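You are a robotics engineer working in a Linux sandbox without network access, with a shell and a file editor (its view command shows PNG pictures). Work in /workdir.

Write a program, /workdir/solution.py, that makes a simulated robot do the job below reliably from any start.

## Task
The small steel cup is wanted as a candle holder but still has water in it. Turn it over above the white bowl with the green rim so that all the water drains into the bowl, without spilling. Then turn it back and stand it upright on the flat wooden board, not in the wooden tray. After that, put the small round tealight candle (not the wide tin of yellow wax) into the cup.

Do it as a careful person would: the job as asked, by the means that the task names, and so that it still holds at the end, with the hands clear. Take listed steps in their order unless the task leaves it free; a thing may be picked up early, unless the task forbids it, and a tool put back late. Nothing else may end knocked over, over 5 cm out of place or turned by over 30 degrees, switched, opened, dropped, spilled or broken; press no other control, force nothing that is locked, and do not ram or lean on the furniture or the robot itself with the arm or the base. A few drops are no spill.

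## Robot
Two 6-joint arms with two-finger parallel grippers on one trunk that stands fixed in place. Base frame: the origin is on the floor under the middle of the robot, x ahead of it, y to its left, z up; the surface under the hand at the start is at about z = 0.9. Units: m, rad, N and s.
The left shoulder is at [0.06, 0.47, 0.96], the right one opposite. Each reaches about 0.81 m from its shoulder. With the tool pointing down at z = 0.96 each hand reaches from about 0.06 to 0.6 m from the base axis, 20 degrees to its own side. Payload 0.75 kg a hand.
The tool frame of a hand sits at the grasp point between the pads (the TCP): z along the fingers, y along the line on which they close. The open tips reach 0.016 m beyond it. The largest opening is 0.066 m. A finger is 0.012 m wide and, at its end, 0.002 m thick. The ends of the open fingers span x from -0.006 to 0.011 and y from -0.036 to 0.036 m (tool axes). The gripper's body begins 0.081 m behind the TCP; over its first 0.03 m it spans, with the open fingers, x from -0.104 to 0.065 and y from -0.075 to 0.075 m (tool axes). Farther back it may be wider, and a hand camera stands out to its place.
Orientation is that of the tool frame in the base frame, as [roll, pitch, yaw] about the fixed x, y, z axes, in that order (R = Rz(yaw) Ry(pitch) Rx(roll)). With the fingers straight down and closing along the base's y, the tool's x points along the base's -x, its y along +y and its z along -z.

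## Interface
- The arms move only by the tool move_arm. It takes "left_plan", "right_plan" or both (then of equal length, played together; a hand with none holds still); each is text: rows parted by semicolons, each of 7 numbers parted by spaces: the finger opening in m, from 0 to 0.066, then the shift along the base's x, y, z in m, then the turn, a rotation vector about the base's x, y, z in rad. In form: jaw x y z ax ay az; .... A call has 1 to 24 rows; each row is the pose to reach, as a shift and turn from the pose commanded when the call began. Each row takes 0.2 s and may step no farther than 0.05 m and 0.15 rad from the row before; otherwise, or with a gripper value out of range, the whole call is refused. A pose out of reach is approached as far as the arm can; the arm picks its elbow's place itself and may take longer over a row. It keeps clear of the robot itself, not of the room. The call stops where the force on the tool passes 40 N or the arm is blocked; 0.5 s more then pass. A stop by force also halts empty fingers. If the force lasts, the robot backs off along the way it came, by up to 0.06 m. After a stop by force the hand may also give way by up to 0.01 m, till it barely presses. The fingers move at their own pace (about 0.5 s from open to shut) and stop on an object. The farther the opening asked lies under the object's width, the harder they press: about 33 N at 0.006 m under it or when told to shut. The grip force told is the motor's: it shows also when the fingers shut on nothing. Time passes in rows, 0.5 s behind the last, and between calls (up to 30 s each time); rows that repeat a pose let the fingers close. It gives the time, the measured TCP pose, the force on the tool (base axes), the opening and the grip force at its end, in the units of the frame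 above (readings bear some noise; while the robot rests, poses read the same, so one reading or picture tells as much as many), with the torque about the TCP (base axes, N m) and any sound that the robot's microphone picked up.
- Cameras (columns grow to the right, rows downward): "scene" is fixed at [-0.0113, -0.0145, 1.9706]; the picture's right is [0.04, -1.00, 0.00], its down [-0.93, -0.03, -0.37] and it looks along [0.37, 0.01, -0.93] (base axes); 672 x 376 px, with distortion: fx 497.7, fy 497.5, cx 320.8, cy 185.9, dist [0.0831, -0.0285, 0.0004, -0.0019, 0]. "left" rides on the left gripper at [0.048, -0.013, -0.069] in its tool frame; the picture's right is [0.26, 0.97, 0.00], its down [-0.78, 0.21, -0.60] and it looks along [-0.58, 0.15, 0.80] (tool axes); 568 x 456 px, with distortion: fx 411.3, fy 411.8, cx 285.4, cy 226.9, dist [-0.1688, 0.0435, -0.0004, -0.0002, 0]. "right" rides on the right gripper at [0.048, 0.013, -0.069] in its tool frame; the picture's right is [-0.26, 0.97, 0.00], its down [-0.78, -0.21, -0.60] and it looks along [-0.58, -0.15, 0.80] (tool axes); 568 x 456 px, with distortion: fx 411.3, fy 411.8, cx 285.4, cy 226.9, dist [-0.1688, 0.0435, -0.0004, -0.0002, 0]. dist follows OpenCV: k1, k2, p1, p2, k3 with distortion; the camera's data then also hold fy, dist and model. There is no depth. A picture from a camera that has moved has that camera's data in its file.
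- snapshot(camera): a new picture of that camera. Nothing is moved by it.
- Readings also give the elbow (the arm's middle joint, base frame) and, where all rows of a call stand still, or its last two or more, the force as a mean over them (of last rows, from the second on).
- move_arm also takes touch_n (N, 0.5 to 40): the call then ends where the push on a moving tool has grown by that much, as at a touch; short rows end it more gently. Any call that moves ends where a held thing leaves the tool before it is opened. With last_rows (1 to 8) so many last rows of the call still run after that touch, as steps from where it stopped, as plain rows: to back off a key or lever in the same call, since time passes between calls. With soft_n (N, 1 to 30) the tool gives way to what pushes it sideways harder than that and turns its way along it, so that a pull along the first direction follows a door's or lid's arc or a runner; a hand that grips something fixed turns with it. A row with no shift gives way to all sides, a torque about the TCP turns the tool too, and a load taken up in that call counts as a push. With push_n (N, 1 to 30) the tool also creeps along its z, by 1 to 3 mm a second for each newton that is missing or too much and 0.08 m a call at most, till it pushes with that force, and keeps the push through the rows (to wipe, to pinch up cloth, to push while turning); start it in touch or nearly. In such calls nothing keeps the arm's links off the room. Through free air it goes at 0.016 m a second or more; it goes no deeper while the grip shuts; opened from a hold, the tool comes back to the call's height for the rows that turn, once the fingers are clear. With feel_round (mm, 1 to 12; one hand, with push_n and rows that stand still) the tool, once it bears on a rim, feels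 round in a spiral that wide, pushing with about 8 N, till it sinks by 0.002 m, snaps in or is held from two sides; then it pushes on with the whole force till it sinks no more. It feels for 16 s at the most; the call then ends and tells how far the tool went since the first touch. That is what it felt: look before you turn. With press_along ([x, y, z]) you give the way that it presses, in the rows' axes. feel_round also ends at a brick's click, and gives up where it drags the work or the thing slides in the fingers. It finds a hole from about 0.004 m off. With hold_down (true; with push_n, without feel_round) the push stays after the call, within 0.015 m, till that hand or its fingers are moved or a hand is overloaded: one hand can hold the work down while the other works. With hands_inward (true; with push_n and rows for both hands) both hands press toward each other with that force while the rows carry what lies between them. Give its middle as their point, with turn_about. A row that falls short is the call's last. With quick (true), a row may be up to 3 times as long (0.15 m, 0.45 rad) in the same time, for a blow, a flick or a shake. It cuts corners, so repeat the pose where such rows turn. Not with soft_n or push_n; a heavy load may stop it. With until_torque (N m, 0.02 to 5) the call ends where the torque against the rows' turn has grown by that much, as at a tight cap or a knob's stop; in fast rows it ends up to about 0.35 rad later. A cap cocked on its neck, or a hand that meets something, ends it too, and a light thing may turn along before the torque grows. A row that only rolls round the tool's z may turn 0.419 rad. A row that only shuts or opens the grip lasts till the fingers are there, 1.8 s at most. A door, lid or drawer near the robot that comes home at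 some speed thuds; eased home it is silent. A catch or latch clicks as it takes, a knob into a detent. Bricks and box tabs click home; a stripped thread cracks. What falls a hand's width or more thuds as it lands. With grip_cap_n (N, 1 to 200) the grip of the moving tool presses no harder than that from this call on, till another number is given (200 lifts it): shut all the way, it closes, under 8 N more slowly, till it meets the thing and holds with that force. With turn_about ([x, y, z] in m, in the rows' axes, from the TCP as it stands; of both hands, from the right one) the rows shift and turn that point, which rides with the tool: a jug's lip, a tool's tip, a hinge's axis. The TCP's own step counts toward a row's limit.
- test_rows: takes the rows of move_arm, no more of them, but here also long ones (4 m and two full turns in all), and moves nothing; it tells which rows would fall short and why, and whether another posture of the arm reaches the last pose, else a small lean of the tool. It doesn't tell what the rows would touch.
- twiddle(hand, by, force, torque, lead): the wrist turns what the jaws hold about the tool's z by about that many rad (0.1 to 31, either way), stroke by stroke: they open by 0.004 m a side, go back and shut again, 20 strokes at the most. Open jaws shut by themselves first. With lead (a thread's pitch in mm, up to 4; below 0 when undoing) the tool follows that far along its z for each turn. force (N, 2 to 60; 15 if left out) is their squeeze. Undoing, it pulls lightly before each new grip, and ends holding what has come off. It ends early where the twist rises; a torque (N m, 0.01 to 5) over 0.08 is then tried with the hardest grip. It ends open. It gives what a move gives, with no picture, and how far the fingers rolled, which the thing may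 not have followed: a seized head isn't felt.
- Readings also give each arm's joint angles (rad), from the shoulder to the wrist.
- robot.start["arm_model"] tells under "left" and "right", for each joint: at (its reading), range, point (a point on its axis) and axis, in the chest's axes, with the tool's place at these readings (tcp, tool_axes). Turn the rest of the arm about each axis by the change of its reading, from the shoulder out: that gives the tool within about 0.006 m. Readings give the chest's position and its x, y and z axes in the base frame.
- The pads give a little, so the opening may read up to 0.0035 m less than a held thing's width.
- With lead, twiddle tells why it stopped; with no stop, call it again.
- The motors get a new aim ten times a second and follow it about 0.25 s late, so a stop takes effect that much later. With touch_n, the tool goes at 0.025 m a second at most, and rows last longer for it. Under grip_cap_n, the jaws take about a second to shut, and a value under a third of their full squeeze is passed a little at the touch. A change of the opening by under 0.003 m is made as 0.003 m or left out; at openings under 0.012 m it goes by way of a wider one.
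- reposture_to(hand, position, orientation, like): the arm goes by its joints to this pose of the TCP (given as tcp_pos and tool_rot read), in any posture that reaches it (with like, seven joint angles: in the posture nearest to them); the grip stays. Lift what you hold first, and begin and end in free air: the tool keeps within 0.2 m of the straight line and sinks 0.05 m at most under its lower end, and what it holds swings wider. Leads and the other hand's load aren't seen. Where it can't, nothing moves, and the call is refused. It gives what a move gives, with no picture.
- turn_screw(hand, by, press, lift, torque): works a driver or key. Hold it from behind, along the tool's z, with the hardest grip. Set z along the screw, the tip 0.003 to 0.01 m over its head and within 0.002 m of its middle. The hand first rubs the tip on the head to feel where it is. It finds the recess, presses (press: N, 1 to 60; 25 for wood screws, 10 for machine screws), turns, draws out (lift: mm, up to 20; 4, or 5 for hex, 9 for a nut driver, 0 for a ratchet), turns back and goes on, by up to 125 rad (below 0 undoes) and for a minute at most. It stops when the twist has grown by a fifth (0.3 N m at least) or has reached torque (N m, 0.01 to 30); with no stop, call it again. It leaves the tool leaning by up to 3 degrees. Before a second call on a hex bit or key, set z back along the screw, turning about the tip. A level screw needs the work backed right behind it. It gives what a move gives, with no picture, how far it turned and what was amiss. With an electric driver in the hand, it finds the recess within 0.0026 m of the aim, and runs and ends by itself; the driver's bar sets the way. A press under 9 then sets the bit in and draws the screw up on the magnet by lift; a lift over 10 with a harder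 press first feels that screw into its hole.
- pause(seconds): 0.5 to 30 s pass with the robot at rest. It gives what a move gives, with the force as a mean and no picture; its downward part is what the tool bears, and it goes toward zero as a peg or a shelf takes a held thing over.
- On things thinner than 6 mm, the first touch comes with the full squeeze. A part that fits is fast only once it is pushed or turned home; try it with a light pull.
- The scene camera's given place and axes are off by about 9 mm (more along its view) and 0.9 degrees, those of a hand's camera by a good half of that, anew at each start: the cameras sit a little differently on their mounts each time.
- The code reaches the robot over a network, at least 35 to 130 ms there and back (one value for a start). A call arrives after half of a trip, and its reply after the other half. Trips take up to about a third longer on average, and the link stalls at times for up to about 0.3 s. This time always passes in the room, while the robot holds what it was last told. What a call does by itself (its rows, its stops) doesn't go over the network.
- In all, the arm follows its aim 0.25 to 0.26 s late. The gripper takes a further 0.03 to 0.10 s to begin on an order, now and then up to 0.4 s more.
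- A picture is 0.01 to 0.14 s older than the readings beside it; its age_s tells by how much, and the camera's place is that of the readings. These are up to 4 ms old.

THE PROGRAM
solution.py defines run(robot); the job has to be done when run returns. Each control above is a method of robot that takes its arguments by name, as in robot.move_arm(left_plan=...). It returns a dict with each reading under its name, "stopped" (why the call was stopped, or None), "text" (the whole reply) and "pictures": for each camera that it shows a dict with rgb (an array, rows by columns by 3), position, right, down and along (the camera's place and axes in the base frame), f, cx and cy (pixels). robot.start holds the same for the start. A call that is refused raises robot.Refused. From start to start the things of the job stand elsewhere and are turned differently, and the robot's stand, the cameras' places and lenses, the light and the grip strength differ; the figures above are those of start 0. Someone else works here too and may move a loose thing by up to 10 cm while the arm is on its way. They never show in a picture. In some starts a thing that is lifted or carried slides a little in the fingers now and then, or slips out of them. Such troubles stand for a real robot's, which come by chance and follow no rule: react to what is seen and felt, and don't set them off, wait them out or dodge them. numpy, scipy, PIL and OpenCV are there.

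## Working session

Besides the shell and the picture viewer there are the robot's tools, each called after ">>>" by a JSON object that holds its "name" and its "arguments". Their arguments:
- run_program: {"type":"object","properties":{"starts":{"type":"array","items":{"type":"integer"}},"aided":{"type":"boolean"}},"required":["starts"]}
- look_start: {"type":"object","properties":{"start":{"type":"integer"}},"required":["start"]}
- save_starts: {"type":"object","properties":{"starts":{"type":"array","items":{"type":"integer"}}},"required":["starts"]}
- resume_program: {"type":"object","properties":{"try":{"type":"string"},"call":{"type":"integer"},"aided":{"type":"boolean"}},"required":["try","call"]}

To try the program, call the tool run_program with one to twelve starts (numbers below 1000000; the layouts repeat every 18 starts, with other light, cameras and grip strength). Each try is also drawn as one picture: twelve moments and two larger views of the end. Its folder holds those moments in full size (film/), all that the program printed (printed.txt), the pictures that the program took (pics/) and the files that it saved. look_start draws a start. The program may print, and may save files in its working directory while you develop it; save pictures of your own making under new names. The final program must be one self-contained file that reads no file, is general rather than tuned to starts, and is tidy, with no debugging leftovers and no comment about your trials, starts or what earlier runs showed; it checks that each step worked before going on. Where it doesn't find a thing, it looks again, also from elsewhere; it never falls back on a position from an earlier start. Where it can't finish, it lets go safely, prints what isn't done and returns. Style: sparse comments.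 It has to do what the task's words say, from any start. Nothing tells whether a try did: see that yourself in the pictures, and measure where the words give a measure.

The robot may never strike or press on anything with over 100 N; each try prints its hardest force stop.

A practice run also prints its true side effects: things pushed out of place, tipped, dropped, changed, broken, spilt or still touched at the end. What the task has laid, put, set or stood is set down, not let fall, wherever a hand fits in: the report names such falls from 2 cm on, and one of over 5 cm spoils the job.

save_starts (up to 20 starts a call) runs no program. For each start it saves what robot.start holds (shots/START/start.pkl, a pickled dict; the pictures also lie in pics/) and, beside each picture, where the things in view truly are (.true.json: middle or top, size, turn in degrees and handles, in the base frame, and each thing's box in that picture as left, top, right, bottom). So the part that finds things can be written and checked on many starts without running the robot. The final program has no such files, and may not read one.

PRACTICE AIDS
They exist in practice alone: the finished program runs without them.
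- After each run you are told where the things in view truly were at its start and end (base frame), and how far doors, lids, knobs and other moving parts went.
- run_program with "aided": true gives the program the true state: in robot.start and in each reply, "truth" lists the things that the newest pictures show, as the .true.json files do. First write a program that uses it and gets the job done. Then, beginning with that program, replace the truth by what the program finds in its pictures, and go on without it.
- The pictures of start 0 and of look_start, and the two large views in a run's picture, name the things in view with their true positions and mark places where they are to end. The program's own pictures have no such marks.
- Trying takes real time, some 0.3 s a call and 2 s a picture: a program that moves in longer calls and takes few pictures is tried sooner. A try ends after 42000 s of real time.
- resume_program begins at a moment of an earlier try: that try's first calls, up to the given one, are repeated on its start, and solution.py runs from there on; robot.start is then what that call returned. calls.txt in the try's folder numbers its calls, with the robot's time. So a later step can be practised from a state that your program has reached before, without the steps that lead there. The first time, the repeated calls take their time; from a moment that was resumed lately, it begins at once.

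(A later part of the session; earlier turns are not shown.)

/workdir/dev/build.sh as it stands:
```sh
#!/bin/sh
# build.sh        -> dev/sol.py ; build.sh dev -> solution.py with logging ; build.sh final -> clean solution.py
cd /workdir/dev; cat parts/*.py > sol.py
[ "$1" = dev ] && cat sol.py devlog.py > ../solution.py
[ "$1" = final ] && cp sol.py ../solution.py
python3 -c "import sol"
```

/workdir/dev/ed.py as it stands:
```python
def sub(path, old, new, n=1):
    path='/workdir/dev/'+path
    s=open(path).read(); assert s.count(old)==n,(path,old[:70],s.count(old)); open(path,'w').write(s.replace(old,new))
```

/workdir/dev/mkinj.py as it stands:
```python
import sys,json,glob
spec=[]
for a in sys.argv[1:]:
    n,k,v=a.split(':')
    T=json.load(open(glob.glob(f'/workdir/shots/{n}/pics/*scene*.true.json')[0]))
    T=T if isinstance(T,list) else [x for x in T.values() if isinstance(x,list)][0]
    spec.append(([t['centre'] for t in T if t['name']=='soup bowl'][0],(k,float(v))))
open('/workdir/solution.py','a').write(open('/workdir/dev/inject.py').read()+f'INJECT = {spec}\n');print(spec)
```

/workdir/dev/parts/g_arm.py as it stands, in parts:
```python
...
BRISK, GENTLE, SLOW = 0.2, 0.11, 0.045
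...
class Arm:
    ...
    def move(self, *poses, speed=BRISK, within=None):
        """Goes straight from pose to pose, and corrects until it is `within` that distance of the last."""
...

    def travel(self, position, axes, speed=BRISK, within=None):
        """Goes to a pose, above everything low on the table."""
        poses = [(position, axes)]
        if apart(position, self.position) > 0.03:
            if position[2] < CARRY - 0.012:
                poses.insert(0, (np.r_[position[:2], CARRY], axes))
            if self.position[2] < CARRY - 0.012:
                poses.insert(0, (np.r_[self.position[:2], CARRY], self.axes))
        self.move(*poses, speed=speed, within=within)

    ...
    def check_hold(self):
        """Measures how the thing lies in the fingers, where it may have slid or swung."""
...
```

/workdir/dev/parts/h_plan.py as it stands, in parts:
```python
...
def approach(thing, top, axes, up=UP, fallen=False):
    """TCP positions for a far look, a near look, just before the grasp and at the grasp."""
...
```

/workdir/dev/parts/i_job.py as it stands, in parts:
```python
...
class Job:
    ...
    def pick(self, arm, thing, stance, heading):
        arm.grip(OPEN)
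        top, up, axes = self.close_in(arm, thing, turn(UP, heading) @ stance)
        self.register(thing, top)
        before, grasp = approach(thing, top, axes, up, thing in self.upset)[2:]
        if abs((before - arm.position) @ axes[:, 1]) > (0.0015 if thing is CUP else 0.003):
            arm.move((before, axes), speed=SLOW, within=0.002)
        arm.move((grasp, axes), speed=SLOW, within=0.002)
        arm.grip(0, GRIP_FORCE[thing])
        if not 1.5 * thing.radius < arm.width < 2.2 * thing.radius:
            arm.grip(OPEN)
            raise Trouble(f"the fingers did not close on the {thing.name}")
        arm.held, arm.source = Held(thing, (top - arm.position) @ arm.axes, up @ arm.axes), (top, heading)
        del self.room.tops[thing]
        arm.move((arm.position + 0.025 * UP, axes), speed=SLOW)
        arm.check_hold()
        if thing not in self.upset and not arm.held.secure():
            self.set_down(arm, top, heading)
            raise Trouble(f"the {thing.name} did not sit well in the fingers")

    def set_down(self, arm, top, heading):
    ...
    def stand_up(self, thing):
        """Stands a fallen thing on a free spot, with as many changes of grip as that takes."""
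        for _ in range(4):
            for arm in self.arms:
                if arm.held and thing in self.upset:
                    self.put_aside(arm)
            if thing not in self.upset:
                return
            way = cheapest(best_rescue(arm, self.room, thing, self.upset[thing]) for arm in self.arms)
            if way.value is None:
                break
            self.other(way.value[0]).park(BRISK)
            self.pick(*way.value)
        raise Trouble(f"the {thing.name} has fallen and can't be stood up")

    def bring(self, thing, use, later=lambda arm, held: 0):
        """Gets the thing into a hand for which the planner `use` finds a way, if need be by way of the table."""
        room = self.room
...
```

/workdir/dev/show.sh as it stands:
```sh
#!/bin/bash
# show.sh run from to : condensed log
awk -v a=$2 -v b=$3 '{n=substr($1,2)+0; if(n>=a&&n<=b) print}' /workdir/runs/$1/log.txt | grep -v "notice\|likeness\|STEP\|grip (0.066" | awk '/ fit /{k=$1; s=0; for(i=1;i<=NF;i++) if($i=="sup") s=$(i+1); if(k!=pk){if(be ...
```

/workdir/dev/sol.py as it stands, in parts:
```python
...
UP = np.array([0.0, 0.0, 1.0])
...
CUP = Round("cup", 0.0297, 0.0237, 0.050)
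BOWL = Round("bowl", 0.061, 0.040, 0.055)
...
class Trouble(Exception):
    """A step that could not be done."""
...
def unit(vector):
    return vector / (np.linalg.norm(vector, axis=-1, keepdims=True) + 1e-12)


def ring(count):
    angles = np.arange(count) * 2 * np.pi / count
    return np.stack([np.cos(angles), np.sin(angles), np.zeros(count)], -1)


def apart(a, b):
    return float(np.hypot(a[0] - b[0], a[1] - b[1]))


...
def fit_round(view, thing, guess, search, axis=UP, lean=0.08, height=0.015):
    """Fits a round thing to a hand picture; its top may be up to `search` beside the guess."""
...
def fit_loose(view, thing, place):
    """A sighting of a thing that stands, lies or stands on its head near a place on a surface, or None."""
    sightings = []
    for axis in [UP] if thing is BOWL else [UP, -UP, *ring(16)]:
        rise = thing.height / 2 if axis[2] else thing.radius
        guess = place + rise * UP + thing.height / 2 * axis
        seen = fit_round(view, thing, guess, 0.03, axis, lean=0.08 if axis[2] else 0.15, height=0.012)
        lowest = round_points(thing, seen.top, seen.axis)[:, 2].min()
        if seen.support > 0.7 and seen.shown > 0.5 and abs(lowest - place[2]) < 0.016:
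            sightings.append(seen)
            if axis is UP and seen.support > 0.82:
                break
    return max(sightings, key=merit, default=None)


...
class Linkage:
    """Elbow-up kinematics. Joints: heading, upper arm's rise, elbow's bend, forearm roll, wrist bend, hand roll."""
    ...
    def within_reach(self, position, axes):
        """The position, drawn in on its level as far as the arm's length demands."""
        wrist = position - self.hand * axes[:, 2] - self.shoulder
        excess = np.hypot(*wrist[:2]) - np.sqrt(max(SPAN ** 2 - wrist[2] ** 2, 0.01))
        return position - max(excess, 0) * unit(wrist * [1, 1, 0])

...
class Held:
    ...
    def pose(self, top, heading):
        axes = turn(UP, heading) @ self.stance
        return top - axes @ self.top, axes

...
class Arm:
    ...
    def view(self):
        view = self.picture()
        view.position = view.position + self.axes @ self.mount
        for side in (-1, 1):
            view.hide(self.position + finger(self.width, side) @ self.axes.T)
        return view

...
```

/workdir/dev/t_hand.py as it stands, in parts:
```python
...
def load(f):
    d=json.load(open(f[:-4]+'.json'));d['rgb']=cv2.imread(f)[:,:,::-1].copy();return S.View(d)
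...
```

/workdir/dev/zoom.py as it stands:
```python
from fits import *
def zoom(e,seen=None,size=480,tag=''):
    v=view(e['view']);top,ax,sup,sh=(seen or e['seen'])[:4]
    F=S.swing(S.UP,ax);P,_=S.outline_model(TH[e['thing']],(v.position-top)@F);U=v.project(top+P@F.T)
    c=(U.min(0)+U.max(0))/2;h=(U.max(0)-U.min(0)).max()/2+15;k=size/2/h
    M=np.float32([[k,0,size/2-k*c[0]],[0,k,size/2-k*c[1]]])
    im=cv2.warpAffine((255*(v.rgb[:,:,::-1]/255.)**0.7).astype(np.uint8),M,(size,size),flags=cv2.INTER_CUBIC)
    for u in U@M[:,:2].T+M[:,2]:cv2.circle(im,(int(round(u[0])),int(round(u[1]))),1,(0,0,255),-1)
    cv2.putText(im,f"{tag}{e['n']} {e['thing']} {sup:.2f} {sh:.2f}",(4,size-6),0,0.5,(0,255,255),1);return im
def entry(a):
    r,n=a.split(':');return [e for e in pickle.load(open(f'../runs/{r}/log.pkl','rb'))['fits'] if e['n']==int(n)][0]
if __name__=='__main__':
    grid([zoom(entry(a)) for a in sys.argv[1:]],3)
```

```bash
cd /workdir/dev && ./show.sh 029_start2 30 200 | cut -c1-150 | head -120
```

```text
[30 49s] fit cup [ 470. -133. 1027.] off [-1.1 -0.4 1.4] axis [ 0.9 -0.5] sup 0.90 shown 0.64 true [0.464, -0.124, 1.005] tilt 1
[30 49s] check_hold top [-15.6 0.5 -14. ] pitch 45 w 52.6 secure True
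[31 49s] fit bowl [ 508. -100. 949.] off [ 2.3 5.6 -5.5] axis [ 1.5 -0. ] sup 0.95 shown 0.39 true [0.502, -0.09, 0.928] tilt 0
[31 49s] register [33.3 -8.5 0. ]
[32 52s] move r to [ 505. -113. 997.] err [1.9 0.1 4.7] rot 0.6 w 51.5
[34 58s] INJECT pour 125.0 [ 0.5 -0.1 1.1] 125.31847690138201
[35 60s] HEARD heard: thud
[36 66s] FAILED
[37 67s] lose LOST
[38 72s] move r to [ 300. -470. 1160.] err [ 0.4 -5.9 8.9] rot 2.0 w 0.0
[43 79s] move r to [ 498. -141. 1030.] err [-2.9 -6.3 -8.1] rot 1.9 w 65.5
[44 79s] fit cup [543. -93. 884.] off [ 26.9 3. -45.6] axis [-42.5 37.8] sup 0.61 shown 1.00 true [0.5, -0.091, 0.929] tilt 180
[45 92s] move r to [ 455. -107. 1030.] err [-1.5 -1.5 -1.4] rot 0.3 w 65.5
[46 92s] fit cup [498. -97. 901.] off [ 10.4 -20.8 0.5] axis [-0.9 0.5] sup 0.79 shown 1.00 true [0.5, -0.091, 0.929] tilt 180
[47 103s] move r to [ 409. -149. 1028.] err [ 0.5 -0.3 0.8] rot 0.3 w 65.5
[48 103s] fit cup [502. -97. 896.] off [ 3.9 -0.2 -4.6] axis [-0.7 -1.2] sup 0.73 shown 1.00 true [0.5, -0.091, 0.929] tilt 180
[48 103s] settle SETTLE cup [502. -97. 896.] az -121 tilt 179 sup 0.73 upset True true [0.5, -0.091, 0.929] tilt 180
[48 103s] inspect cup True
[48 103s] PICK right cup pitch 69 slew -40
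[51 112s] move r to [ 506. -118. 1026.] err [-5.4 -3.8 3.8] rot 1.2 w 65.5
[52 112s] fit cup [496. -97. 907.] off [-6.2 0.3 11. ] axis [-0.2 -1.3] sup 0.93 shown 1.00 true [0.5, -0.091, 0.929] tilt 180
[53 113s] move r to [ 499. -116. 1004.] err [ 0.4 -0.4 -2.4] rot 2.1 w 65.5 within 0.004
[54 113s] fit cup [497. -96. 907.] off [ 0.9 0.8 -0.1] axis [-0.5 -1.2] sup 0.92 shown 1.00 true [0.5, -0.091, 0.929] tilt 180
[55 116s] move r to [ 499. -115. 976.] err [-0.9 -0.5 1.6] rot 0.5 w 65.5 within 0.003
[56 116s] fit cup [498. -95. 907.] off [ 1. 1.1 -0.3] axis [-0.5 -1.2] sup 0.92 shown 1.00 true [0.5, -0.091, 0.929] tilt 180
[56 116s] register [33.3 -8.5 0. ]
[58 118s] move r to [ 500. -114. 975.] err [ 0.5 -0.2 -1.7] rot 0.3 w 65.5 within 0.002
[62 122s] move r to [499. -99. 936.] err [ 0.4 -0.2 4.5] rot 0.2 w 64.4 within 0.002
[64 125s] grip (0, 200) w 51.1 at [498.9 -98.8 940.5]
[65 126s] move r to [499. -99. 966.] err [0.9 0.9 0.6] rot 0.0 w 50.8
[66 126s] fit cup [497. -95. 932.] off [-1.2 -1.3 -0.5] axis [-2.3 -1.6] sup 0.89 shown 0.72 true [0.499, -0.091, 0.955] tilt 179
[66 126s] check_hold top [-9.5 -1.9 33.3] pitch -68 w 50.8 secure True
[67 129s] STOPPED stopped in row 7 (right hand): the held thing left the tool; the commanded pose is now the measured one
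[67 129s] move TROUBLE the right arm stopped in row 7 (right hand): the held thing left the tool; the commanded pose is now the measured one
[67 129s] FAILED
[68 131s] lose LOST
[69 136s] move r to [ 300. -470. 1160.] err [ 4.8 -1.7 7.8] rot 2.0 w 0.0
[74 143s] move r to [ 455. -146. 1035.] err [ 5. -1.6 -6. ] rot 1.8 w 65.9
[75 143s] fit cup [497. -95. 903.] off [14.6 28.6 2.5] axis [-0.8 0.6] sup 0.78 shown 1.00 true [0.499, -0.09, 0.929] tilt 180
[76 155s] move r to [ 414. -185. 1029.] err [-7.3 5.3 7.8] rot 2.1 w 65.9
[77 155s] fit cup [496. -96. 900.] off [-0.6 -0.9 -2.8] axis [-1.5 -0.1] sup 0.75 shown 1.00 true [0.499, -0.09, 0.929] tilt 180
[77 155s] settle SETTLE cup [496. -96. 900.] az -177 tilt 178 sup 0.75 upset True true [0.499, -0.09, 0.929] tilt 180
[77 155s] inspect cup True
[77 155s] PICK right cup pitch 68 slew -41
[79 162s] move r to [ 475. -88. 1029.] err [-2.4 -0.6 3.1] rot 1.6 w 65.9
[80 162s] fit cup [496. -98. 905.] off [-0. -1.4 5.6] axis [-0.7 0.1] sup 0.82 shown 1.00 true [0.499, -0.09, 0.929] tilt 180
[84 166s] move r to [ 476. -91. 1001.] err [-2.4 -1.6 9.3] rot 0.5 w 65.9 within 0.004
[85 166s] fit cup [497. -98. 905.] off [ 1. -0.4 -0.3] axis [-1.6 -0.6] sup 0.88 shown 1.00 true [0.499, -0.09, 0.929] tilt 180
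[87 170s] move r to [478. -91. 973.] err [-1.3 -1.9 1.4] rot 1.0 w 65.9 within 0.003
[88 170s] fit cup [499. -97. 905.] off [ 1.7 0.9 -0.4] axis [-1.5 -0.2] sup 0.87 shown 1.00 true [0.499, -0.09, 0.929] tilt 180
[88 170s] register [33.3 -8.5 0. ]
[92 173s] move r to [480. -91. 973.] err [-1. -1.9 3.2] rot 0.8 w 65.9 within 0.002
[96 178s] move r to [494. -96. 934.] err [ 0.2 -1.3 9.2] rot 0.5 w 64.8 within 0.002
[98 180s] grip (0, 200) w 53.3 at [492. -99.8 944.4]
[99 182s] move r to [ 492. -100. 969.] err [-1.4 -2.4 8.6] rot 1.2 w 52.9
[100 182s] fit cup [ 496. -102. 940.] off [-1.7 -2.8 1.5] axis [ 0.4 -0.8] sup 0.88 shown 0.79 true [0.493, -0.096, 0.964] tilt 179
[100 182s] check_hold top [-9.4 -2.3 37.4] pitch -68 w 52.9 secure False
[102 190s] move r to [ 406. -200. 1072.] err [ 0.3 -4.2 11.1] rot 1.2 w 52.9
[103 190s] fit cup [ 391. -171. 1065.] off [-1.6 0.8 -0.6] axis [-23.8 48.5] sup 0.90 shown 0.78 true [0.401, -0.189, 1.07] tilt 110
[103 190s] check_hold top [-9.9 -1.3 38.9] pitch -68 w 52.9 secure False
[106 195s] move r to [ 407. -201. 986.] err [-2.7 -0.1 2.4] rot 1.1 w 52.9 within 0.004
[107 195s] fit cup [ 388. -168. 971.] off [-0.8 -0.1 0. ] axis [-26.3 47.6] sup 0.91 shown 0.80 true [0.398, -0.188, 0.973] tilt 109
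[107 195s] check_hold top [-10. -0.5 39.1] pitch -68 w 52.9 secure False
[116 204s] lower True z 951.3 bottom 884.5
[119 208s] move r to [ 427. -242. 1000.] err [-2.1 -1.1 3.6] rot 1.0 w 65.9
[120 208s] fit cup [ 370. -175. 937.] off [-15.9 -7.3 -11.9] axis [-30.3 48.5] sup 0.67 shown 0.79 true [0.386, -0.198, 0.926] tilt 86
[120 208s] FAILED
[124 218s] move r to [ 300. -470. 1160.] err [-0.1 -0.5 7.7] rot 2.5 w 65.9
[127 222s] move r to [ 375. -211. 1040.] err [ 1.8 -4.5 3.9] rot 1.8 w 65.9
[128 222s] fit cup [ 369. -183. 931.] off [-3.2 -2.5 1.6] axis [-28.3 49.5] sup 0.84 shown 1.00 true [0.386, -0.198, 0.926] tilt 86
[129 234s] move r to [ 330. -253. 1044.] err [-6.4 4.5 6.8] rot 2.2 w 65.9
[130 234s] fit cup [ 369. -183. 928.] off [-0. -0.6 -3.6] axis [-28.7 49.3] sup 0.90 shown 1.00 true [0.386, -0.198, 0.926] tilt 86
[130 234s] settle SETTLE cup [ 369. -183. 928.] az 120 tilt 85 sup 0.90 upset True true [0.386, -0.198, 0.926] tilt 86
[130 234s] inspect cup True
[130 234s] PICK right cup pitch 70 slew -43
[131 239s] move r to [ 368. -190. 1031.] err [-0.3 1.5 0.7] rot 1.3 w 65.9
[132 239s] fit cup [ 372. -184. 930.] off [ 2.8 -0.6 2.4] axis [-27.3 50.1] sup 0.86 shown 1.00 true [0.386, -0.198, 0.926] tilt 86
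[134 242s] move r to [ 373. -191. 1000.] err [-1.6 -1. 3.3] rot 0.7 w 65.9 within 0.004
[135 242s] fit cup [ 373. -183. 931.] off [1.1 0.6 0.8] axis [-27.6 49.9] sup 0.87 shown 1.00 true [0.386, -0.198, 0.926] tilt 86
[137 245s] move r to [ 375. -189. 973.] err [-1.9 -1.7 0.2] rot 1.1 w 65.9 within 0.003
[138 245s] fit cup [ 374. -183. 931.] off [ 1.5 0.3 -0.2] axis [-27.5 50. ] sup 0.88 shown 1.00 true [0.386, -0.198, 0.926] tilt 86
[138 245s] register [33.3 -8.5 0. ]
[142 249s] move r to [ 376. -189. 973.] err [-1.9 -0.8 2.2] rot 0.5 w 65.9 within 0.002
[146 254s] move r to [ 384. -201. 933.] err [-2. -1.9 -0.9] rot 1.0 w 65.9 within 0.002
[148 256s] grip (0, 200) w 49.7 at [ 379.8 -205.3 933.7]
[149 258s] move r to [ 380. -205. 959.] err [-1. -3.1 0.9] rot 1.4 w 49.7
[150 258s] fit cup [ 369. -189. 959.] off [-4.7 -2.6 2.1] axis [-28.4 49.2] sup 0.89 shown 0.69 true [0.379, -0.204, 0.953] tilt 85
[150 258s] check_hold top [-20.8 -0.5 -7. ] pitch 26 w 49.7 secure True
[153 269s] move r to [ 360. -323. 1035.] err [-2.8 -1.6 5.6] rot 2.1 w 47.2
[154 269s] fit cup [ 369. -325. 1069.] off [3.8 0.7 8.6] axis [13.9 -2.1] sup 0.91 shown 0.61 true [0.358, -0.314, 1.047] tilt 14
[154 269s] check_hold top [-29.8 0.5 -9.6] pitch 26 w 47.2 secure False
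[157 274s] move r to [ 356. -324. 959.] err [-2.4 -1.8 1.4] rot 1.3 w 47.2 within 0.004
[159 274s] fit cup [ 366. -325. 989.] off [ 0.1 -0. -0.1] axis [14.2 -0.2] sup 0.88 shown 0.62 true [0.353, -0.315, 0.964] tilt 15
[159 274s] check_hold top [-29.8 0.5 -9.5] pitch 26 w 47.2 secure False
[163 279s] lower True z 947.6 bottom 926.6
[166 283s] move r to [ 315. -324. 1004.] err [-2.1 -0.1 3. ] rot 1.5 w 65.9
[167 283s] fit cup [ 347. -327. 970.] off [-6.2 -1.5 -8.2] axis [0.7 0.1] sup 0.89 shown 0.70 true [0.341, -0.316, 0.945] tilt 0
[167 283s] settle SETTLE cup [ 347. -327. 970.] az 11 tilt 1 sup 0.89 upset False true [0.341, -0.316, 0.945] tilt 0
[167 283s] PICK right cup pitch 60 slew 0
[168 288s] move r to [ 300. -351. 1032.] err [-3.1 -2.4 -1.8] rot 2.9 w 65.9
[169 288s] fit cup [ 340. -319. 966.] off [-7.2 8.7 -3.9] axis [ 3.2 -0.2] sup 0.91 shown 0.97 true [0.341, -0.316, 0.945] tilt 0
[171 291s] move r to [ 313. -332. 995.] err [-3.1 -1.3 -0.2] rot 1.3 w 65.9 within 0.004
[172 291s] fit cup [ 341. -319. 966.] off [ 1.3 -0.7 0.3] axis [ 3.2 -0.1] sup 0.89 shown 1.00 true [0.341, -0.316, 0.945] tilt 0
[176 297s] move r to [ 320. -329. 950.] err [-3.6 0.2 -1.8] rot 1.7 w 65.9 within 0.003
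[177 297s] fit cup [ 343. -320. 966.] off [ 1.5 -0.2 -0.4] axis [ 1.3 -0.6] sup 0.84 shown 1.00 true [0.341, -0.316, 0.945] tilt 0
[177 297s] register [28.9 -0.7 0. ]
[181 301s] move r to [ 322. -329. 949.] err [-3.4 0.6 -1. ] rot 1.7 w 65.9 within 0.002
[185 305s] move r to [ 343. -319. 949.] err [-3.9 0.7 -2.5] rot 1.8 w 65.9 within 0.002
[187 308s] grip (0, 200) w 51.8 at [ 334.6 -317.5 945.1]
[188 309s] move r to [ 335. -318. 970.] err [-4.6 -0.5 -2.3] rot 1.7 w 51.8
[189 309s] fit cup [ 336. -315. 991.] off [-1.8 5.1 10. ] axis [ 1.3 -0.2] sup 0.84 shown 0.65 true [0.335, -0.311, 0.969] tilt 1
[189 309s] check_hold top [-16. 0.7 -17.8] pitch 62 w 51.8 secure True
[191 319s] move r to [ 389. -82. 1040.] err [ -7. 2.7 -12.9] rot 1.7 w 51.8
[192 319s] fit cup [ 386. -74. 1050.] off [-0.1 -0.1 0.2] axis [0.3 1.3] sup 0.89 shown 0.64 true [0.383, -0.067, 1.026] tilt 2
[192 319s] check_hold top [-16. 0.7 -18.1] pitch 62 w 51.8 secure True
[193 319s] fit bowl [ 494. -103. 949.] off [-6.1 -6.9 -5.6] axis [1. 1.9] sup 0.93 shown 0.44 true [0.496, -0.094, 0.928] tilt 0
[193 319s] register [24.2 -5.1 0. ]
[195 324s] move r to [ 463. -139. 1007.] err [-2.2 0.1 -3.4] rot 0.9 w 51.8 within 0.006
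[196 324s] fit cup [ 465. -135. 1027.] off [-0.4 -0.2 0.3] axis [-0.2 0.1] sup 0.90 shown 0.63 true [0.464, -0.129, 1.004] tilt 2
[196 324s] check_hold top [-15.7 0.8 -18.5] pitch 62 w 51.8 secure True
```

```bash
cd /workdir/dev && cat > /tmp/e.py <<'E'
from ed import sub
sub('parts/d_fit.py','''    for axis in [UP] if thing is BOWL else [UP, -UP, *ring(16)]:
        rise = thing.height / 2 if axis[2] else thing.radius
        guess = place + rise * UP + thing.height / 2 * axis
        seen = fit_round(view, thing, guess, 0.03, axis, lean=0.08 if axis[2] else 0.15, height=0.012)
''','''    lying = unit(ring(16) + (thing.radius - thing.foot) / thing.height * UP)
    for axis in [UP] if thing is BOWL else [UP, -UP, *lying]:
        rise, lean = (thing.height / 2, 0.08) if abs(axis[2]) == 1 else (thing.radius, 0.15)
        guess = place + rise * UP + thing.height / 2 * axis
        seen = fit_round(view, thing, guess, 0.03, axis, lean, height=0.012)
''')
E
PYTHONPATH=. python3 /tmp/e.py; ./build.sh; cat > t_tmp.py <<'E'
from zoom import *
import sol
from sol import *
import time
F=pickle.load(open('../runs/029_start16/log.pkl','rb'))['fits']
old=sol.fit_round
def fr(v,th,g,s,ax,*a,**k):
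    r=old(v,th,g,s,ax,*a,**k)
    if r.support>0.6:print('    ',ax.round(2),'->',(r.top-0.025*r.axis).round(3),r.axis.round(2),round(r.support,2),round(r.shown,2))
    return r
sol.fit_round=fr
for n in (46,73,100,127):
    e=[e for e in F if e['n']==n][0]; v=view(e['view']);t=time.time()
    print(e['guess'])
    s=fit_loose(v,CUP,e['guess']-0.05*UP)
    print(n,s and ((s.top-0.025*s.axis).round(3),s.axis.round(2),round(s.support,2),s.shown),time.time()-t)
E
python3 t_tmp.py
```

```text
[0.532 0.102 0.95 ]
     [-0. -0. -1.] -> [0.516 0.116 0.936] [ 0.04 -0.24 -0.97] 0.62 0.82
     [0.99 0.   0.12] -> [0.517 0.114 0.933] [ 0.99 -0.13  0.05] 0.69 0.68
     [-0.7  -0.7   0.12] -> [0.499 0.128 0.963] [-0.4  -0.84  0.36] 0.69 0.58
     [-0.38 -0.92  0.12] -> [0.532 0.112 0.932] [-0.21 -0.95  0.21] 0.81 1.0
     [-0.   -0.99  0.12] -> [0.527 0.117 0.928] [-0.08 -1.   -0.  ] 0.67 0.8
     [ 0.92 -0.38  0.12] -> [0.513 0.116 0.935] [ 0.98 -0.16 -0.07] 0.64 0.65
46 (array([0.532, 0.112, 0.932]), array([-0.21, -0.95,  0.21]), 0.81, 1.0) 10.566873550415039
[0.532 0.102 0.95 ]
     [0.99 0.   0.12] -> [0.518 0.115 0.934] [ 0.99 -0.15  0.06] 0.67 0.71
     [0.38 0.92 0.12] -> [0.52  0.12  0.937] [0.11 0.99 0.02] 0.61 0.79
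     [-0.38 -0.92  0.12] -> [0.532 0.112 0.931] [-0.21 -0.95  0.21] 0.8 1.0
     [-0.   -0.99  0.12] -> [0.527 0.118 0.927] [-0.08 -1.   -0.01] 0.7 0.85
     [ 0.38 -0.92  0.12] -> [0.543 0.108 0.908] [-0.   -0.99 -0.11] 0.6 1.0
     [ 0.92 -0.38  0.12] -> [0.516 0.116 0.933] [ 0.98 -0.19 -0.01] 0.61 0.7
73 (array([0.532, 0.112, 0.931]), array([-0.21, -0.95,  0.21]), 0.8, 1.0) 10.1590416431427
[0.532 0.102 0.95 ]
     [-0. -0. -1.] -> [0.517 0.116 0.935] [ 0.04 -0.23 -0.97] 0.61 0.79
     [0.99 0.   0.12] -> [0.517 0.115 0.935] [ 0.99 -0.13  0.05] 0.71 0.63
     [-0.7  -0.7   0.12] -> [0.499 0.128 0.963] [-0.39 -0.85  0.36] 0.73 0.58
     [-0.38 -0.92  0.12] -> [0.532 0.112 0.931] [-0.22 -0.95  0.21] 0.81 1.0
     [ 0.92 -0.38  0.12] -> [0.515 0.115 0.932] [ 0.98 -0.18 -0.05] 0.64 0.61
100 (array([0.532, 0.112, 0.931]), array([-0.22, -0.95,  0.21]), 0.81, 1.0) 10.779519081115723
[0.532 0.102 0.95 ]
     [0.99 0.   0.12] -> [0.519 0.114 0.93 ] [ 0.99 -0.11  0.06] 0.66 0.54
     [0.38 0.92 0.12] -> [0.526 0.119 0.935] [0.09 1.   0.01] 0.62 0.71
     [-0.7  -0.7   0.12] -> [0.501 0.128 0.964] [-0.34 -0.87  0.35] 0.75 0.53
     [-0.38 -0.92  0.12] -> [0.53  0.113 0.931] [-0.22 -0.96  0.18] 0.75 0.74
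     [-0.   -0.99  0.12] -> [0.526 0.118 0.928] [-0.09 -1.   -0.01] 0.72 0.65
     [ 0.38 -0.92  0.12] -> [0.538 0.11  0.912] [ 0.03 -1.   -0.08] 0.63 0.75
     [ 0.92 -0.38  0.12] -> [0.513 0.115 0.935] [ 0.99 -0.13 -0.08] 0.71 0.51
127 (array([0.53 , 0.113, 0.931]), array([-0.22, -0.96,  0.18]), 0.75, 0.7375) 11.259948015213013
```

```bash
cd /workdir/dev && ./show.sh 029_start2 197 330 | cut -c1-150 | grep -v "move [lr] to" | head -70; cat ../runs/029_start2/printed.txt
```

```text
[197 324s] fit bowl [ 496. -100. 951.] off [ 1. 0.2 -4.3] axis [ 1.9 -0.3] sup 0.96 shown 0.50 true [0.496, -0.094, 0.928] tilt 0
[197 324s] register [26.9 -5.1 0. ]
[202 336s] fit cup [ 483. -85. 1143.] off [ 2.4 3.1 -0.8] axis [-17.3 12. ] sup 0.87 shown 0.63 true [0.487, -0.08, 1.161] tilt 159
[202 336s] check_hold top [-18.8 -1.6 -17.7] pitch 62 w 49.0 secure False
[206 346s] fit cup [ 507. -116. 1017.] off [0.1 3.7 0.6] axis [ 0.4 -1.4] sup 0.87 shown 0.63 true [0.506, -0.109, 0.994] tilt 2
[206 346s] check_hold top [-21.2 1.3 -17.2] pitch 62 w 48.2 secure False
[209 352s] fit cup [ 363. -330. 1056.] off [8. 3.9 0.5] axis [4.7 1.9] sup 0.90 shown 0.75 true [0.358, -0.329, 1.039] tilt 1
[209 352s] check_hold top [-29.4 1.2 -13.8] pitch 62 w 46.1 secure False
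[214 357s] fit cup [ 363. -326. 987.] off [-3.2 -2.8 14.7] axis [8.5 1.9] sup 0.83 shown 0.72 true [0.354, -0.325, 0.971] tilt 2
[214 357s] check_hold top [-32. 0.2 -11.3] pitch 54 w 46.1 secure False
[222 369s] STOPPED stopped in row 2 (right hand): the held thing left the tool; the commanded pose is now the measured one
[222 369s] lower TROUBLE the right arm stopped in row 2 (right hand): the held thing left the tool; the commanded pose is now the measured one
[222 369s] FAILED
[223 370s] lose LOST
[230 380s] fit cup [ 374. -312. 967.] off [ 7.9 14.1 -2.6] axis [4.5 0.9] sup 0.93 shown 1.00 true [0.376, -0.31, 0.945] tilt 0
[232 382s] fit cup [ 372. -313. 969.] off [-2. -1.1 2. ] axis [4. 0.8] sup 0.90 shown 1.00 true [0.376, -0.31, 0.945] tilt 0
[232 382s] settle SETTLE cup [ 372. -313. 969.] az 11 tilt 4 sup 0.90 upset False true [0.376, -0.31, 0.945] tilt 0
[232 382s] inspect cup True
[234 382s] PICK right tealight pitch 90 slew 0
[236 386s] fit tealight [ 280. -157. 918.] off [ 4.4 -0.7 -0.1] axis [2.1 0.9] sup 0.83 shown 1.00 true [0.28, -0.149, 0.91] tilt 0
[239 389s] fit tealight [ 281. -156. 921.] off [0.3 0.7 2.8] axis [ 1. -0.2] sup 0.84 shown 1.00 true [0.28, -0.149, 0.91] tilt 0
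[242 392s] fit tealight [ 282. -155. 921.] off [0.9 0.7 0. ] axis [1.1 0.6] sup 0.82 shown 1.00 true [0.28, -0.149, 0.91] tilt 0
[242 392s] register [32.5 -4.4 0. ]
[245 398s] grip (0, 12) w 36.7 at [ 284.2 -152.4 927.7]
[247 399s] fit tealight [ 283. -155. 954.] off [ 0.3 -0. -0.5] axis [ 1.3 -0.3] sup 0.88 shown 0.77 true [0.281, -0.149, 0.944] tilt 1
[247 399s] check_hold top [3.6 0.1 7.1] pitch 90 w 36.7 secure True
[249 403s] fit tealight [ 369. -250. 1045.] off [-0.7 0.1 -0.2] axis [1.1 0.6] sup 0.88 shown 0.77 true [0.369, -0.245, 1.036] tilt 1
[249 403s] check_hold top [4.2 0.6 7.3] pitch 90 w 36.7 secure True
[250 403s] fit cup [ 373. -315. 972.] off [-5.2 3.4 1.6] axis [ 2.6 -0.8] sup 0.92 shown 0.66 true [0.376, -0.31, 0.945] tilt 0
[255 408s] fit tealight [ 376. -314. 1015.] off [ 0.5 -0.4 -0.1] axis [ 0.8 -0.4] sup 0.87 shown 0.78 true [0.376, -0.311, 1.006] tilt 1
[255 408s] check_hold top [3.9 0. 7.4] pitch 90 w 36.7 secure True
[256 408s] fit cup [ 376. -314. 968.] off [ 0.6 2. -3.7] axis [ 2. -4.8] sup 0.92 shown 0.66 true [0.376, -0.31, 0.945] tilt 0
[260 412s] fit tealight [ 377. -316. 996.] off [-0.3 -0.1 0.2] axis [ 1.1 -0.5] sup 0.79 shown 0.78 true [0.378, -0.313, 0.987] tilt 1
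[260 412s] check_hold top [4.2 0.1 7.2] pitch 90 w 36.7 secure True
[261 412s] fit cup [ 375. -313. 972.] off [-2.2 3.3 3.5] axis [-0.4 -2.3] sup 0.93 shown 0.58 true [0.376, -0.31, 0.945] tilt 0
[264 416s] RELEASE cup true [0.376, -0.31, 0.945] tilt 0 tea true [0.376, -0.309, 0.972] tilt 1 hold [4.2 0.1 7.2]
[266 418s] grip (0.0417, 12) w 41.8 at [ 379.7 -311.7 988.2]
[267 420s] grip (0.0187, 12) w 20.9 at [ 379.7 -311.7 988.1]
[272 426s] fit cup [ 372. -313. 971.] off [-2.9 1.1 -0.7] axis [2.4 0.1] sup 0.90 shown 1.00 true [0.376, -0.31, 0.945] tilt 0
[274 428s] fit cup [ 376. -312. 970.] off [ 3.1 0.8 -0.8] axis [4.3 0.9] sup 0.92 shown 1.00 true [0.376, -0.31, 0.945] tilt 0
[275 428s] fit tealight [ 372. -313. 944.] off [-2. -0.8 1.8] axis [-2.4 -1.1] sup 0.79 shown 1.00 true [0.376, -0.31, 0.934] tilt 0
[277 432s] END
the cup is not in the fingers
the right arm stopped in row 7 (right hand): the held thing left the tool; the commanded pose is now the measured one
the cup is not where it was
the right arm stopped in row 2 (right hand): the held thing left the tool; the commanded pose is now the measured one
The job is done.
```

```bash
cd /workdir/dev && cat ../runs/029_start3/printed.txt; ./show.sh 029_start3 30 400 | cut -c1-150 | grep -v "move [lr] to" | head -90
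```

```text
injected drop
the fingers did not close on the cup
the cup is not well on the board
The job is done.
[34 56s] fit cup [ 444. 82. 1141.] off [ 0.4 0.5 -0.6] axis [ -4. -17.8] sup 0.92 shown 0.65 true [0.465, 0.115, 1.151] tilt 157
[34 56s] check_hold top [-10.8 -1.6 -13.2] pitch 45 w 50.0 secure True
[38 65s] fit cup [ 453. 123. 1018.] off [-1.1 1.8 1.7] axis [-1.5 -0.8] sup 0.92 shown 0.61 true [0.458, 0.133, 0.992] tilt 6
[38 65s] check_hold top [-10.6 -0.5 -15.6] pitch 45 w 49.3 secure True
[40 69s] INJECT carry 0.12 [ 0.4 -0. 1. ] 1.499804779293798
[41 71s] HEARD heard: thud
[41 71s] move TROUBLE injected drop
[41 71s] FAILED
[42 72s] lose LOST
[49 84s] fit cup [429. -21. 878.] off [ -7.3 25.4 -51.8] axis [ 19.6 -53.2] sup 0.61 shown 0.81 true [0.348, 0.123, 0.926] tilt 86
[52 103s] fit cup [383. 125. 934.] off [16.5 26.8 4.7] axis [ 55.9 -10.1] sup 0.83 shown 1.00 true [0.348, 0.123, 0.926] tilt 86
[54 116s] fit cup [382. 123. 935.] off [-1.5 -1.7 0.7] axis [ 55.8 -10.5] sup 0.86 shown 1.00 true [0.348, 0.123, 0.926] tilt 86
[54 116s] settle SETTLE cup [382. 123. 935.] az -11 tilt 82 sup 0.86 upset True true [0.348, 0.123, 0.926] tilt 86
[54 116s] inspect cup True
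[54 116s] PICK left cup pitch 78 slew 47
[56 118s] fit cup [382. 126. 930.] off [-0.1 2.8 -5.4] axis [ 55.9 -10.2] sup 0.80 shown 1.00 true [0.348, 0.123, 0.926] tilt 86
[58 120s] fit cup [379. 126. 927.] off [-2.8 -0.4 -2.9] axis [ 55.9 -10.6] sup 0.84 shown 1.00 true [0.348, 0.123, 0.926] tilt 86
[60 122s] fit cup [378. 124. 926.] off [-1.6 -2. -0.3] axis [ 55.8 -11. ] sup 0.82 shown 1.00 true [0.348, 0.123, 0.926] tilt 86
[60 122s] register [5.7 8.8 0. ]
[65 129s] grip (0, 200) w 50.4 at [357.3 127.7 927.8]
[67 130s] fit cup [376. 124. 950.] off [-3.1 0.6 1.2] axis [55.8 -9.8] sup 0.90 shown 0.68 true [0.349, 0.126, 0.949] tilt 85
[67 130s] check_hold top [-17.1 -0.4 -3.5] pitch 20 w 50.4 secure True
[69 136s] fit cup [ 309. 179. 1061.] off [-0.2 0.3 -0.2] axis [17.3 -5.3] sup 0.92 shown 0.68 true [0.3, 0.19, 1.028] tilt 24
[69 136s] check_hold top [-16.8 -0.2 -3.7] pitch 20 w 50.4 secure True
[71 139s] fit cup [306. 181. 968.] off [ 0.1 0.2 -0.1] axis [16.9 -5.1] sup 0.90 shown 0.68 true [0.3, 0.198, 0.935] tilt 23
[71 139s] check_hold top [-16.8 -0. -3.6] pitch 20 w 50.4 secure True
[73 142s] lower True z 949.2 bottom 914.6
[77 146s] fit cup [284. 187. 964.] off [-8. 2. -3.4] axis [-4.2 -1. ] sup 0.85 shown 0.72 true [0.282, 0.2, 0.925] tilt 0
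[77 146s] settle SETTLE cup [284. 187. 964.] az -167 tilt 4 sup 0.85 upset False true [0.282, 0.2, 0.925] tilt 0
[78 151s] PICK right cup pitch 45 slew -15
[82 158s] fit cup [325. 216. 952.] off [ 41.3 29.4 -12.4] axis [ 3. -0.6] sup 0.88 shown 1.00 true [0.34, 0.228, 0.925] tilt 0
[84 161s] fit cup [369. 238. 953.] off [43.5 21.3 1.6] axis [ 1.4 -1.7] sup 0.86 shown 1.00 true [0.369, 0.243, 0.925] tilt 0
[86 163s] fit cup [370. 238. 955.] off [1.2 0.1 2.4] axis [ 0.9 -2.4] sup 0.86 shown 1.00 true [0.369, 0.243, 0.925] tilt 0
[89 167s] fit cup [372. 236. 956.] off [ 2.4 -1.9 0.1] axis [ 2.3 -2.4] sup 0.79 shown 1.00 true [0.369, 0.243, 0.925] tilt 0
[89 167s] register [5.7 8.8 0. ]
[97 178s] grip (0, 200) w 0.0 at [350.4 182.5 938.4]
[99 179s] FAILED
[104 189s] PICK left cup pitch 45 slew 60
[106 193s] fit cup [379. 226. 969.] off [13.1 -5.5 19. ] axis [-3.7 -2.4] sup 0.87 shown 1.00 true [0.369, 0.243, 0.925] tilt 0
[109 196s] fit cup [377. 228. 966.] off [-2. 1.5 -3.1] axis [-3.8 -3.3] sup 0.84 shown 0.93 true [0.369, 0.243, 0.925] tilt 0
[111 198s] fit cup [377. 226. 961.] off [-0.5 -2.3 -4.5] axis [-2.5 -3.5] sup 0.85 shown 1.00 true [0.369, 0.243, 0.925] tilt 0
[111 198s] register [16.4 2.5 0. ]
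[116 205s] grip (0, 200) w 49.7 at [378.6 226.5 943.9]
[118 206s] fit cup [373. 220. 985.] off [-4.4 -2.3 0.1] axis [-5.2 -0.3] sup 0.86 shown 0.62 true [0.37, 0.233, 0.95] tilt 4
[118 206s] check_hold top [ -8.5 -0.2 -17. ] pitch 45 w 49.7 secure True
[120 212s] fit cup [ 394. -103. 1028.] off [-2.2 4.1 -1.3] axis [-17.4 31.6] sup 0.83 shown 0.75 true [0.405, -0.114, 1.012] tilt 42
[120 212s] check_hold top [ 14. -0. -16.7] pitch 85 w 50.0 secure False
[123 219s] fit cup [335. -3. 988.] off [-0.8 0.6 -1.4] axis [-0.3 2.7] sup 0.91 shown 0.76 true [0.333, -0.005, 0.965] tilt 7
[123 219s] check_hold top [ 15.1 -0.4 -15.4] pitch 85 w 50.0 secure False
[132 228s] lower True z 935.4 bottom 898.8
[136 233s] fit cup [337. -6. 948.] off [ 2.1 1.3 -0.6] axis [-3.7 -4.6] sup 0.89 shown 1.00 true [0.332, -0.007, 0.925] tilt 0
[136 233s] settle SETTLE cup [337. -6. 948.] az -129 tilt 6 sup 0.89 upset False true [0.332, -0.007, 0.925] tilt 0
[139 239s] FAILED
[142 240s] PICK right cup pitch 68 slew 60
[146 248s] fit cup [331. -5. 962.] off [-11. 14.7 12.1] axis [ 0.2 -1.5] sup 0.89 shown 1.00 true [0.332, -0.007, 0.925] tilt 0
[148 250s] fit cup [331. -6. 959.] off [-0.2 -0.8 -3. ] axis [ 1.9 -2.1] sup 0.88 shown 1.00 true [0.332, -0.007, 0.925] tilt 0
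[150 253s] fit cup [334. -9. 958.] off [ 2.9 -3. -1. ] axis [ 1.9 -2.5] sup 0.88 shown 1.00 true [0.332, -0.007, 0.925] tilt 0
[150 253s] register [ 8.1 13.3 0. ]
[153 258s] grip (0, 200) w 50.4 at [333.4 -7. 941.6]
[155 259s] fit cup [332. -10. 981.] off [-1.2 -1.3 -1.1] axis [ 2.9 -4.5] sup 0.84 shown 0.62 true [0.331, -0.007, 0.949] tilt 1
[155 259s] check_hold top [ -3.8 2.3 -15.1] pitch 68 w 50.4 secure True
[157 265s] fit cup [ 418. -170. 1055.] off [ 0.9 -1.5 -0. ] axis [-3.3 -2.1] sup 0.91 shown 0.64 true [0.423, -0.168, 1.028] tilt 3
[157 265s] check_hold top [ -3.5 0.6 -15.2] pitch 68 w 50.4 secure True
[160 268s] fit cup [ 417. -172. 988.] off [1.3 0.2 0.4] axis [-0.8 -1.4] sup 0.87 shown 0.63 true [0.42, -0.169, 0.961] tilt 3
[160 268s] check_hold top [ -4.7 -0.1 -15.2] pitch 68 w 50.4 secure True
[164 273s] lower True z 957.7 bottom 923.5
[168 277s] fit cup [ 416. -167. 974.] off [-0.8 2.5 0. ] axis [ 2.6 -3.1] sup 0.88 shown 0.83 true [0.419, -0.168, 0.945] tilt 0
[168 277s] settle SETTLE cup [ 416. -167. 974.] az -50 tilt 4 sup 0.88 upset False true [0.419, -0.168, 0.945] tilt 0
[172 281s] PICK right tealight pitch 80 slew 0
[174 287s] fit tealight [279. 29. 922.] off [-7. 5.2 3.6] axis [ 2.4 -2.7] sup 0.89 shown 1.00 true [0.285, 0.027, 0.91] tilt 0
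[177 290s] fit tealight [281. 28. 922.] off [ 1.8 -1.6 -0.1] axis [ 2.9 -3. ] sup 0.83 shown 1.00 true [0.285, 0.027, 0.91] tilt 0
[180 292s] fit tealight [282. 27. 922.] off [ 1.1 -0.8 0. ] axis [ 2.7 -2.5] sup 0.81 shown 1.00 true [0.285, 0.027, 0.91] tilt 0
[180 292s] register [ 3.9 16.1 0. ]
[185 299s] grip (0, 12) w 36.7 at [283.6 28.4 929.4]
[187 300s] fit tealight [283. 28. 951.] off [-0. 0.3 -0.3] axis [ 1.7 -2.4] sup 0.86 shown 0.76 true [0.285, 0.028, 0.939] tilt 1
[187 300s] check_hold top [3.4 0.7 7.3] pitch 80 w 36.7 secure True
[189 304s] fit tealight [ 378. -113. 1054.] off [ 0.4 -0.3 0.3] axis [-0.3 -0.2] sup 0.84 shown 0.76 true [0.381, -0.114, 1.044] tilt 4
[189 304s] check_hold top [3.2 0.3 7. ] pitch 80 w 36.7 secure True
[190 304s] fit cup [ 413. -164. 969.] off [-2.8 2.4 -1.3] axis [ 2.3 -2.7] sup 0.92 shown 0.60 true [0.419, -0.168, 0.945] tilt 0
[192 307s] fit tealight [ 413. -166. 1011.] off [-0.2 -0.1 -0.3] axis [ 0.7 -0. ] sup 0.87 shown 0.76 true [0.416, -0.167, 1.001] tilt 4
[192 307s] check_hold top [3.4 0.3 7.3] pitch 80 w 36.7 secure True
[193 307s] fit cup [ 417. -164. 971.] off [ 2. 1.7 -0.1] axis [ 0.2 -2.4] sup 0.86 shown 0.49 true [0.419, -0.168, 0.945] tilt 0
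[196 309s] fit tealight [ 419. -165. 998.] off [ 0.6 -0.4 0.1] axis [ 1.6 -0.7] sup 0.86 shown 0.77 true [0.421, -0.165, 0.988] tilt 4
[196 309s] check_hold top [ 3.2 -0.5 7.3] pitch 80 w 36.7 secure True
[197 309s] fit cup [ 415. -166. 972.] off [-1.8 -0.5 1.4] axis [ 0.9 -2.7] sup 0.94 shown 0.37 true [0.419, -0.168, 0.945] tilt 0
[200 312s] RELEASE cup true [0.419, -0.168, 0.945] tilt 0 tea true [0.419, -0.168, 0.968] tilt 4 hold [ 3.2 -0.5 7.3]
[202 314s] grip (0.0417, 12) w 41.6 at [ 417.6 -166.5 986.3]
[203 316s] grip (0.0187, 12) w 18.5 at [ 417.6 -166.4 986.5]
[208 321s] fit cup [ 414. -163. 972.] off [-2.3 4.3 0.2] axis [ 1.5 -2.6] sup 0.90 shown 1.00 true [0.418, -0.167, 0.945] tilt 0
[210 323s] fit cup [ 415. -165. 972.] off [ 0.8 -1.8 -0.7] axis [ 1.9 -3.1] sup 0.86 shown 1.00 true [0.418, -0.167, 0.945] tilt 0
```

```bash
cd /workdir/dev && cat ../runs/029_start14/printed.txt; ./show.sh 029_start14 55 400 | cut -c1-150 | grep -v "move [lr] to" | head -40; python3 - <<'E'
import pickle,numpy as np,sol as S
s=pickle.load(open('/workdir/shots/0/start.pkl','rb'));L=S.Linkage(s['arm_model']['left'],s['chest position'])
print(L.upper,L.fore,L.hand,np.sqrt(L.upper**2+L.fore**2+2*L.upper*L.fore*np.cos(0.5)))
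E
```

```text
injected drop
the tealight is not where it was
The job is done.
[57 89s] PICK right tealight pitch 72 slew 0
[60 96s] fit tealight [294. 100. 917.] off [ 3.9 -10. -1.6] axis [1.2 1. ] sup 0.85 shown 1.00 true [0.29, 0.107, 0.91] tilt 0
[62 98s] fit tealight [295. 102. 918.] off [0.6 2. 1.2] axis [2.9 2.1] sup 0.87 shown 1.00 true [0.29, 0.107, 0.91] tilt 0
[64 100s] fit tealight [294. 102. 919.] off [-0.1 0.2 0.7] axis [2.3 1.4] sup 0.77 shown 1.00 true [0.29, 0.107, 0.91] tilt 0
[64 100s] register [-0.4 9.6 0. ]
[70 108s] grip (0, 12) w 36.6 at [293.1 100.8 919.1]
[72 110s] fit tealight [294. 100. 942.] off [ 1.3 0.8 -0.6] axis [2. 0.6] sup 0.68 shown 0.80 true [0.289, 0.105, 0.933] tilt 0
[72 110s] check_hold top [-2.6 -1.6 1.6] pitch 72 w 36.6 secure True
[73 113s] INJECT tea 0.12 [ 0.3 -0. 1.1] 1.8523041900014672
[74 119s] HEARD heard: thud
[74 119s] move TROUBLE injected drop
[74 119s] FAILED
[75 121s] lose LOST
[83 132s] fit tealight [351. -7. 917.] off [-1.4 -3.1 -1.1] axis [1.3 1.1] sup 0.92 shown 1.00 true [0.349, 0.0, 0.91] tilt 0
[85 134s] fit tealight [350. -9. 917.] off [-0.4 -1.9 -0.7] axis [2.1 0.9] sup 0.92 shown 1.00 true [0.349, 0.0, 0.91] tilt 0
[85 134s] settle SETTLE tealight [350. -9. 917.] az 22 tilt 2 sup 0.92 upset False true [0.349, 0.0, 0.91] tilt 0
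[85 134s] inspect tealight True
[85 134s] PICK right tealight pitch 90 slew 0
[87 136s] fit tealight [351. -7. 919.] off [1. 2.4 1.9] axis [0.5 1.1] sup 0.84 shown 1.00 true [0.349, 0.0, 0.91] tilt 0
[89 138s] fit tealight [365. -22. 917.] off [ 13.8 -15.4 -1.1] axis [5.6 2.4] sup 0.41 shown 1.00 true [0.349, 0.055, 0.91] tilt 0
[89 138s] FAILED
[97 151s] fit tealight [351. 48. 916.] off [ 0.7 57.3 -2.6] axis [1.7 1.2] sup 0.81 shown 1.00 true [0.349, 0.055, 0.91] tilt 0
[99 159s] fit tealight [351. 47. 915.] off [ 0.3 -1.7 -1.1] axis [2. 1.2] sup 0.90 shown 1.00 true [0.349, 0.055, 0.91] tilt 0
[99 159s] settle SETTLE tealight [351. 47. 915.] az 31 tilt 2 sup 0.90 upset False true [0.349, 0.055, 0.91] tilt 0
[99 159s] inspect tealight True
[99 159s] PICK right tealight pitch 72 slew 0
[101 162s] fit tealight [352. 49. 915.] off [0.9 2.6 0.5] axis [1.1 0.7] sup 0.86 shown 1.00 true [0.349, 0.055, 0.91] tilt 0
[104 165s] fit tealight [352. 50. 918.] off [-0. 1.3 2.2] axis [1.8 1.6] sup 0.86 shown 1.00 true [0.349, 0.055, 0.91] tilt 0
[106 167s] fit tealight [352. 51. 919.] off [-0. 0.3 1.2] axis [3. 2.9] sup 0.78 shown 1.00 true [0.349, 0.055, 0.91] tilt 0
[106 167s] register [ 0.4 13.7 0. ]
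[109 172s] grip (0, 12) w 36.6 at [351.2 51.4 922.4]
[111 174s] fit tealight [353. 51. 945.] off [ 0.7 0.7 -0.5] axis [2.3 1.3] sup 0.82 shown 0.74 true [0.349, 0.055, 0.937] tilt 0
[111 174s] check_hold top [ 0.5 -1.4 4.2] pitch 72 w 36.6 secure True
[113 177s] fit tealight [ 344. -69. 1053.] off [-0.3 0. -0.4] axis [-0.3 0.1] sup 0.82 shown 0.72 true [0.34, -0.064, 1.046] tilt 2
[113 177s] check_hold top [ 0.8 -1.2 4.5] pitch 72 w 36.6 secure True
[114 177s] fit cup [ 394. -119. 968.] off [ -0.9 -10.8 -2.3] axis [3.5 1. ] sup 0.92 shown 0.65 true [0.391, -0.112, 0.945] tilt 0
[116 180s] fit tealight [ 394. -119. 1008.] off [-0.6 -0.2 -0.3] axis [-0. 0.5] sup 0.87 shown 0.74 true [0.391, -0.115, 1.001] tilt 2
[116 180s] check_hold top [ 1.4 -0.9 4.7] pitch 72 w 36.6 secure True
[117 180s] fit cup [ 392. -117. 970.] off [-4.1 1.8 1.1] axis [2.2 1.5] sup 0.90 shown 0.51 true [0.391, -0.112, 0.945] tilt 0
[119 182s] fit tealight [ 394. -114. 998.] off [0.3 0.1 0.6] axis [0.2 0.4] sup 0.87 shown 0.71 true [0.391, -0.11, 0.991] tilt 2
0.30589493294266906 0.300005699945851 0.1997056584075674 0.5870664575935727
```

```bash
cd /workdir/dev && cat > /tmp/e.py <<'E'
from ed import sub
sub('parts/g_arm.py','''    def travel(self, position''','''    def check_reach(self, position, axes):
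        if apart(self.linkage.within_reach(position, axes), position) > 0.006:
            raise Trouble(f"the {self.side} arm can't reach that far")

    def travel(self, position''')
sub('parts/i_job.py','''        before, grasp = approach(thing, top, axes, up, thing in self.upset)[2:]
''','''        before, grasp = approach(thing, top, axes, up, thing in self.upset)[2:]
        arm.check_reach(grasp, axes)
''')
sub('parts/i_job.py','''        arm.check_hold()
        arm.move(arm.held.pose(top + 0.018 * UP, heading), speed=0.7 * GENTLE, within=0.004)
''','''        arm.check_hold()
        if far:
            arm.check_reach(*arm.held.pose(top, heading))
        arm.move(arm.held.pose(top + 0.018 * UP, heading), speed=0.7 * GENTLE, within=0.004)
''')
sub('parts/h_plan.py','''way.value)



def best_outlook''','''way.value)


def best_outlook''')
E
PYTHONPATH=. python3 /tmp/e.py; ./build.sh dev && python3 mkinj.py 16:pour:140 ; cat brief.py; grep INJECT ../runs/029_start16/log.txt
```

```text
[([0.54, 0.114, 0.928], ('pour', 140.0))]
import sys,re,glob
for run in sorted(glob.glob('/workdir/runs/'+sys.argv[1]+'*')):
    L=open(run+'/log.txt').read().split('\n');out=[];last=None
    for i,l in enumerate(L):
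        n=l.split(' ')[0][1:]
        if 'PICK' in l: out.append(n+':'+l.split('PICK ')[1].replace('pitch ','').replace('slew ','').replace('right','R').replace('left','L'));last=None
        elif 'INJECT' in l: out.append(n+':INJ '+l.split('INJECT')[1][:12])
        elif 'SETTLE' in l and 'upset True' in l: out.append(n+':'+l.split('SETTLE')[1].replace('upset True ',''))
        elif 'FAILED' in l: out.append(n+':FAIL')
        elif 'STOPPED' in l: out.append(n+':STOP '+l.split('):')[-1][:30])
        elif 'HEARD' in l: out.append(n+':'+l.split('HEARD')[1])
        elif 'check_hold top' in l:
            t=[float(x) for x in l.split('top [')[1].split(']')[0].split()]
            if last and sum((a-b)**2 for a,b in zip(t,last))**.5>5: out.append(f'{n}:slide {last}->{t}')
            last=t
        elif 'RELEASE' in l: out.append(n+':rel '+' '.join(re.findall(r'\[0\..*?\] tilt \d+',l)))
        elif 'lower' in l: out.append(n+':lower '+l.split('bottom')[-1])
    print(run.split('/')[-1],' | '.join(out))
[32 55s] INJECT back 60.0 [0.6 0.1 1. ] 59.04815871652782
```

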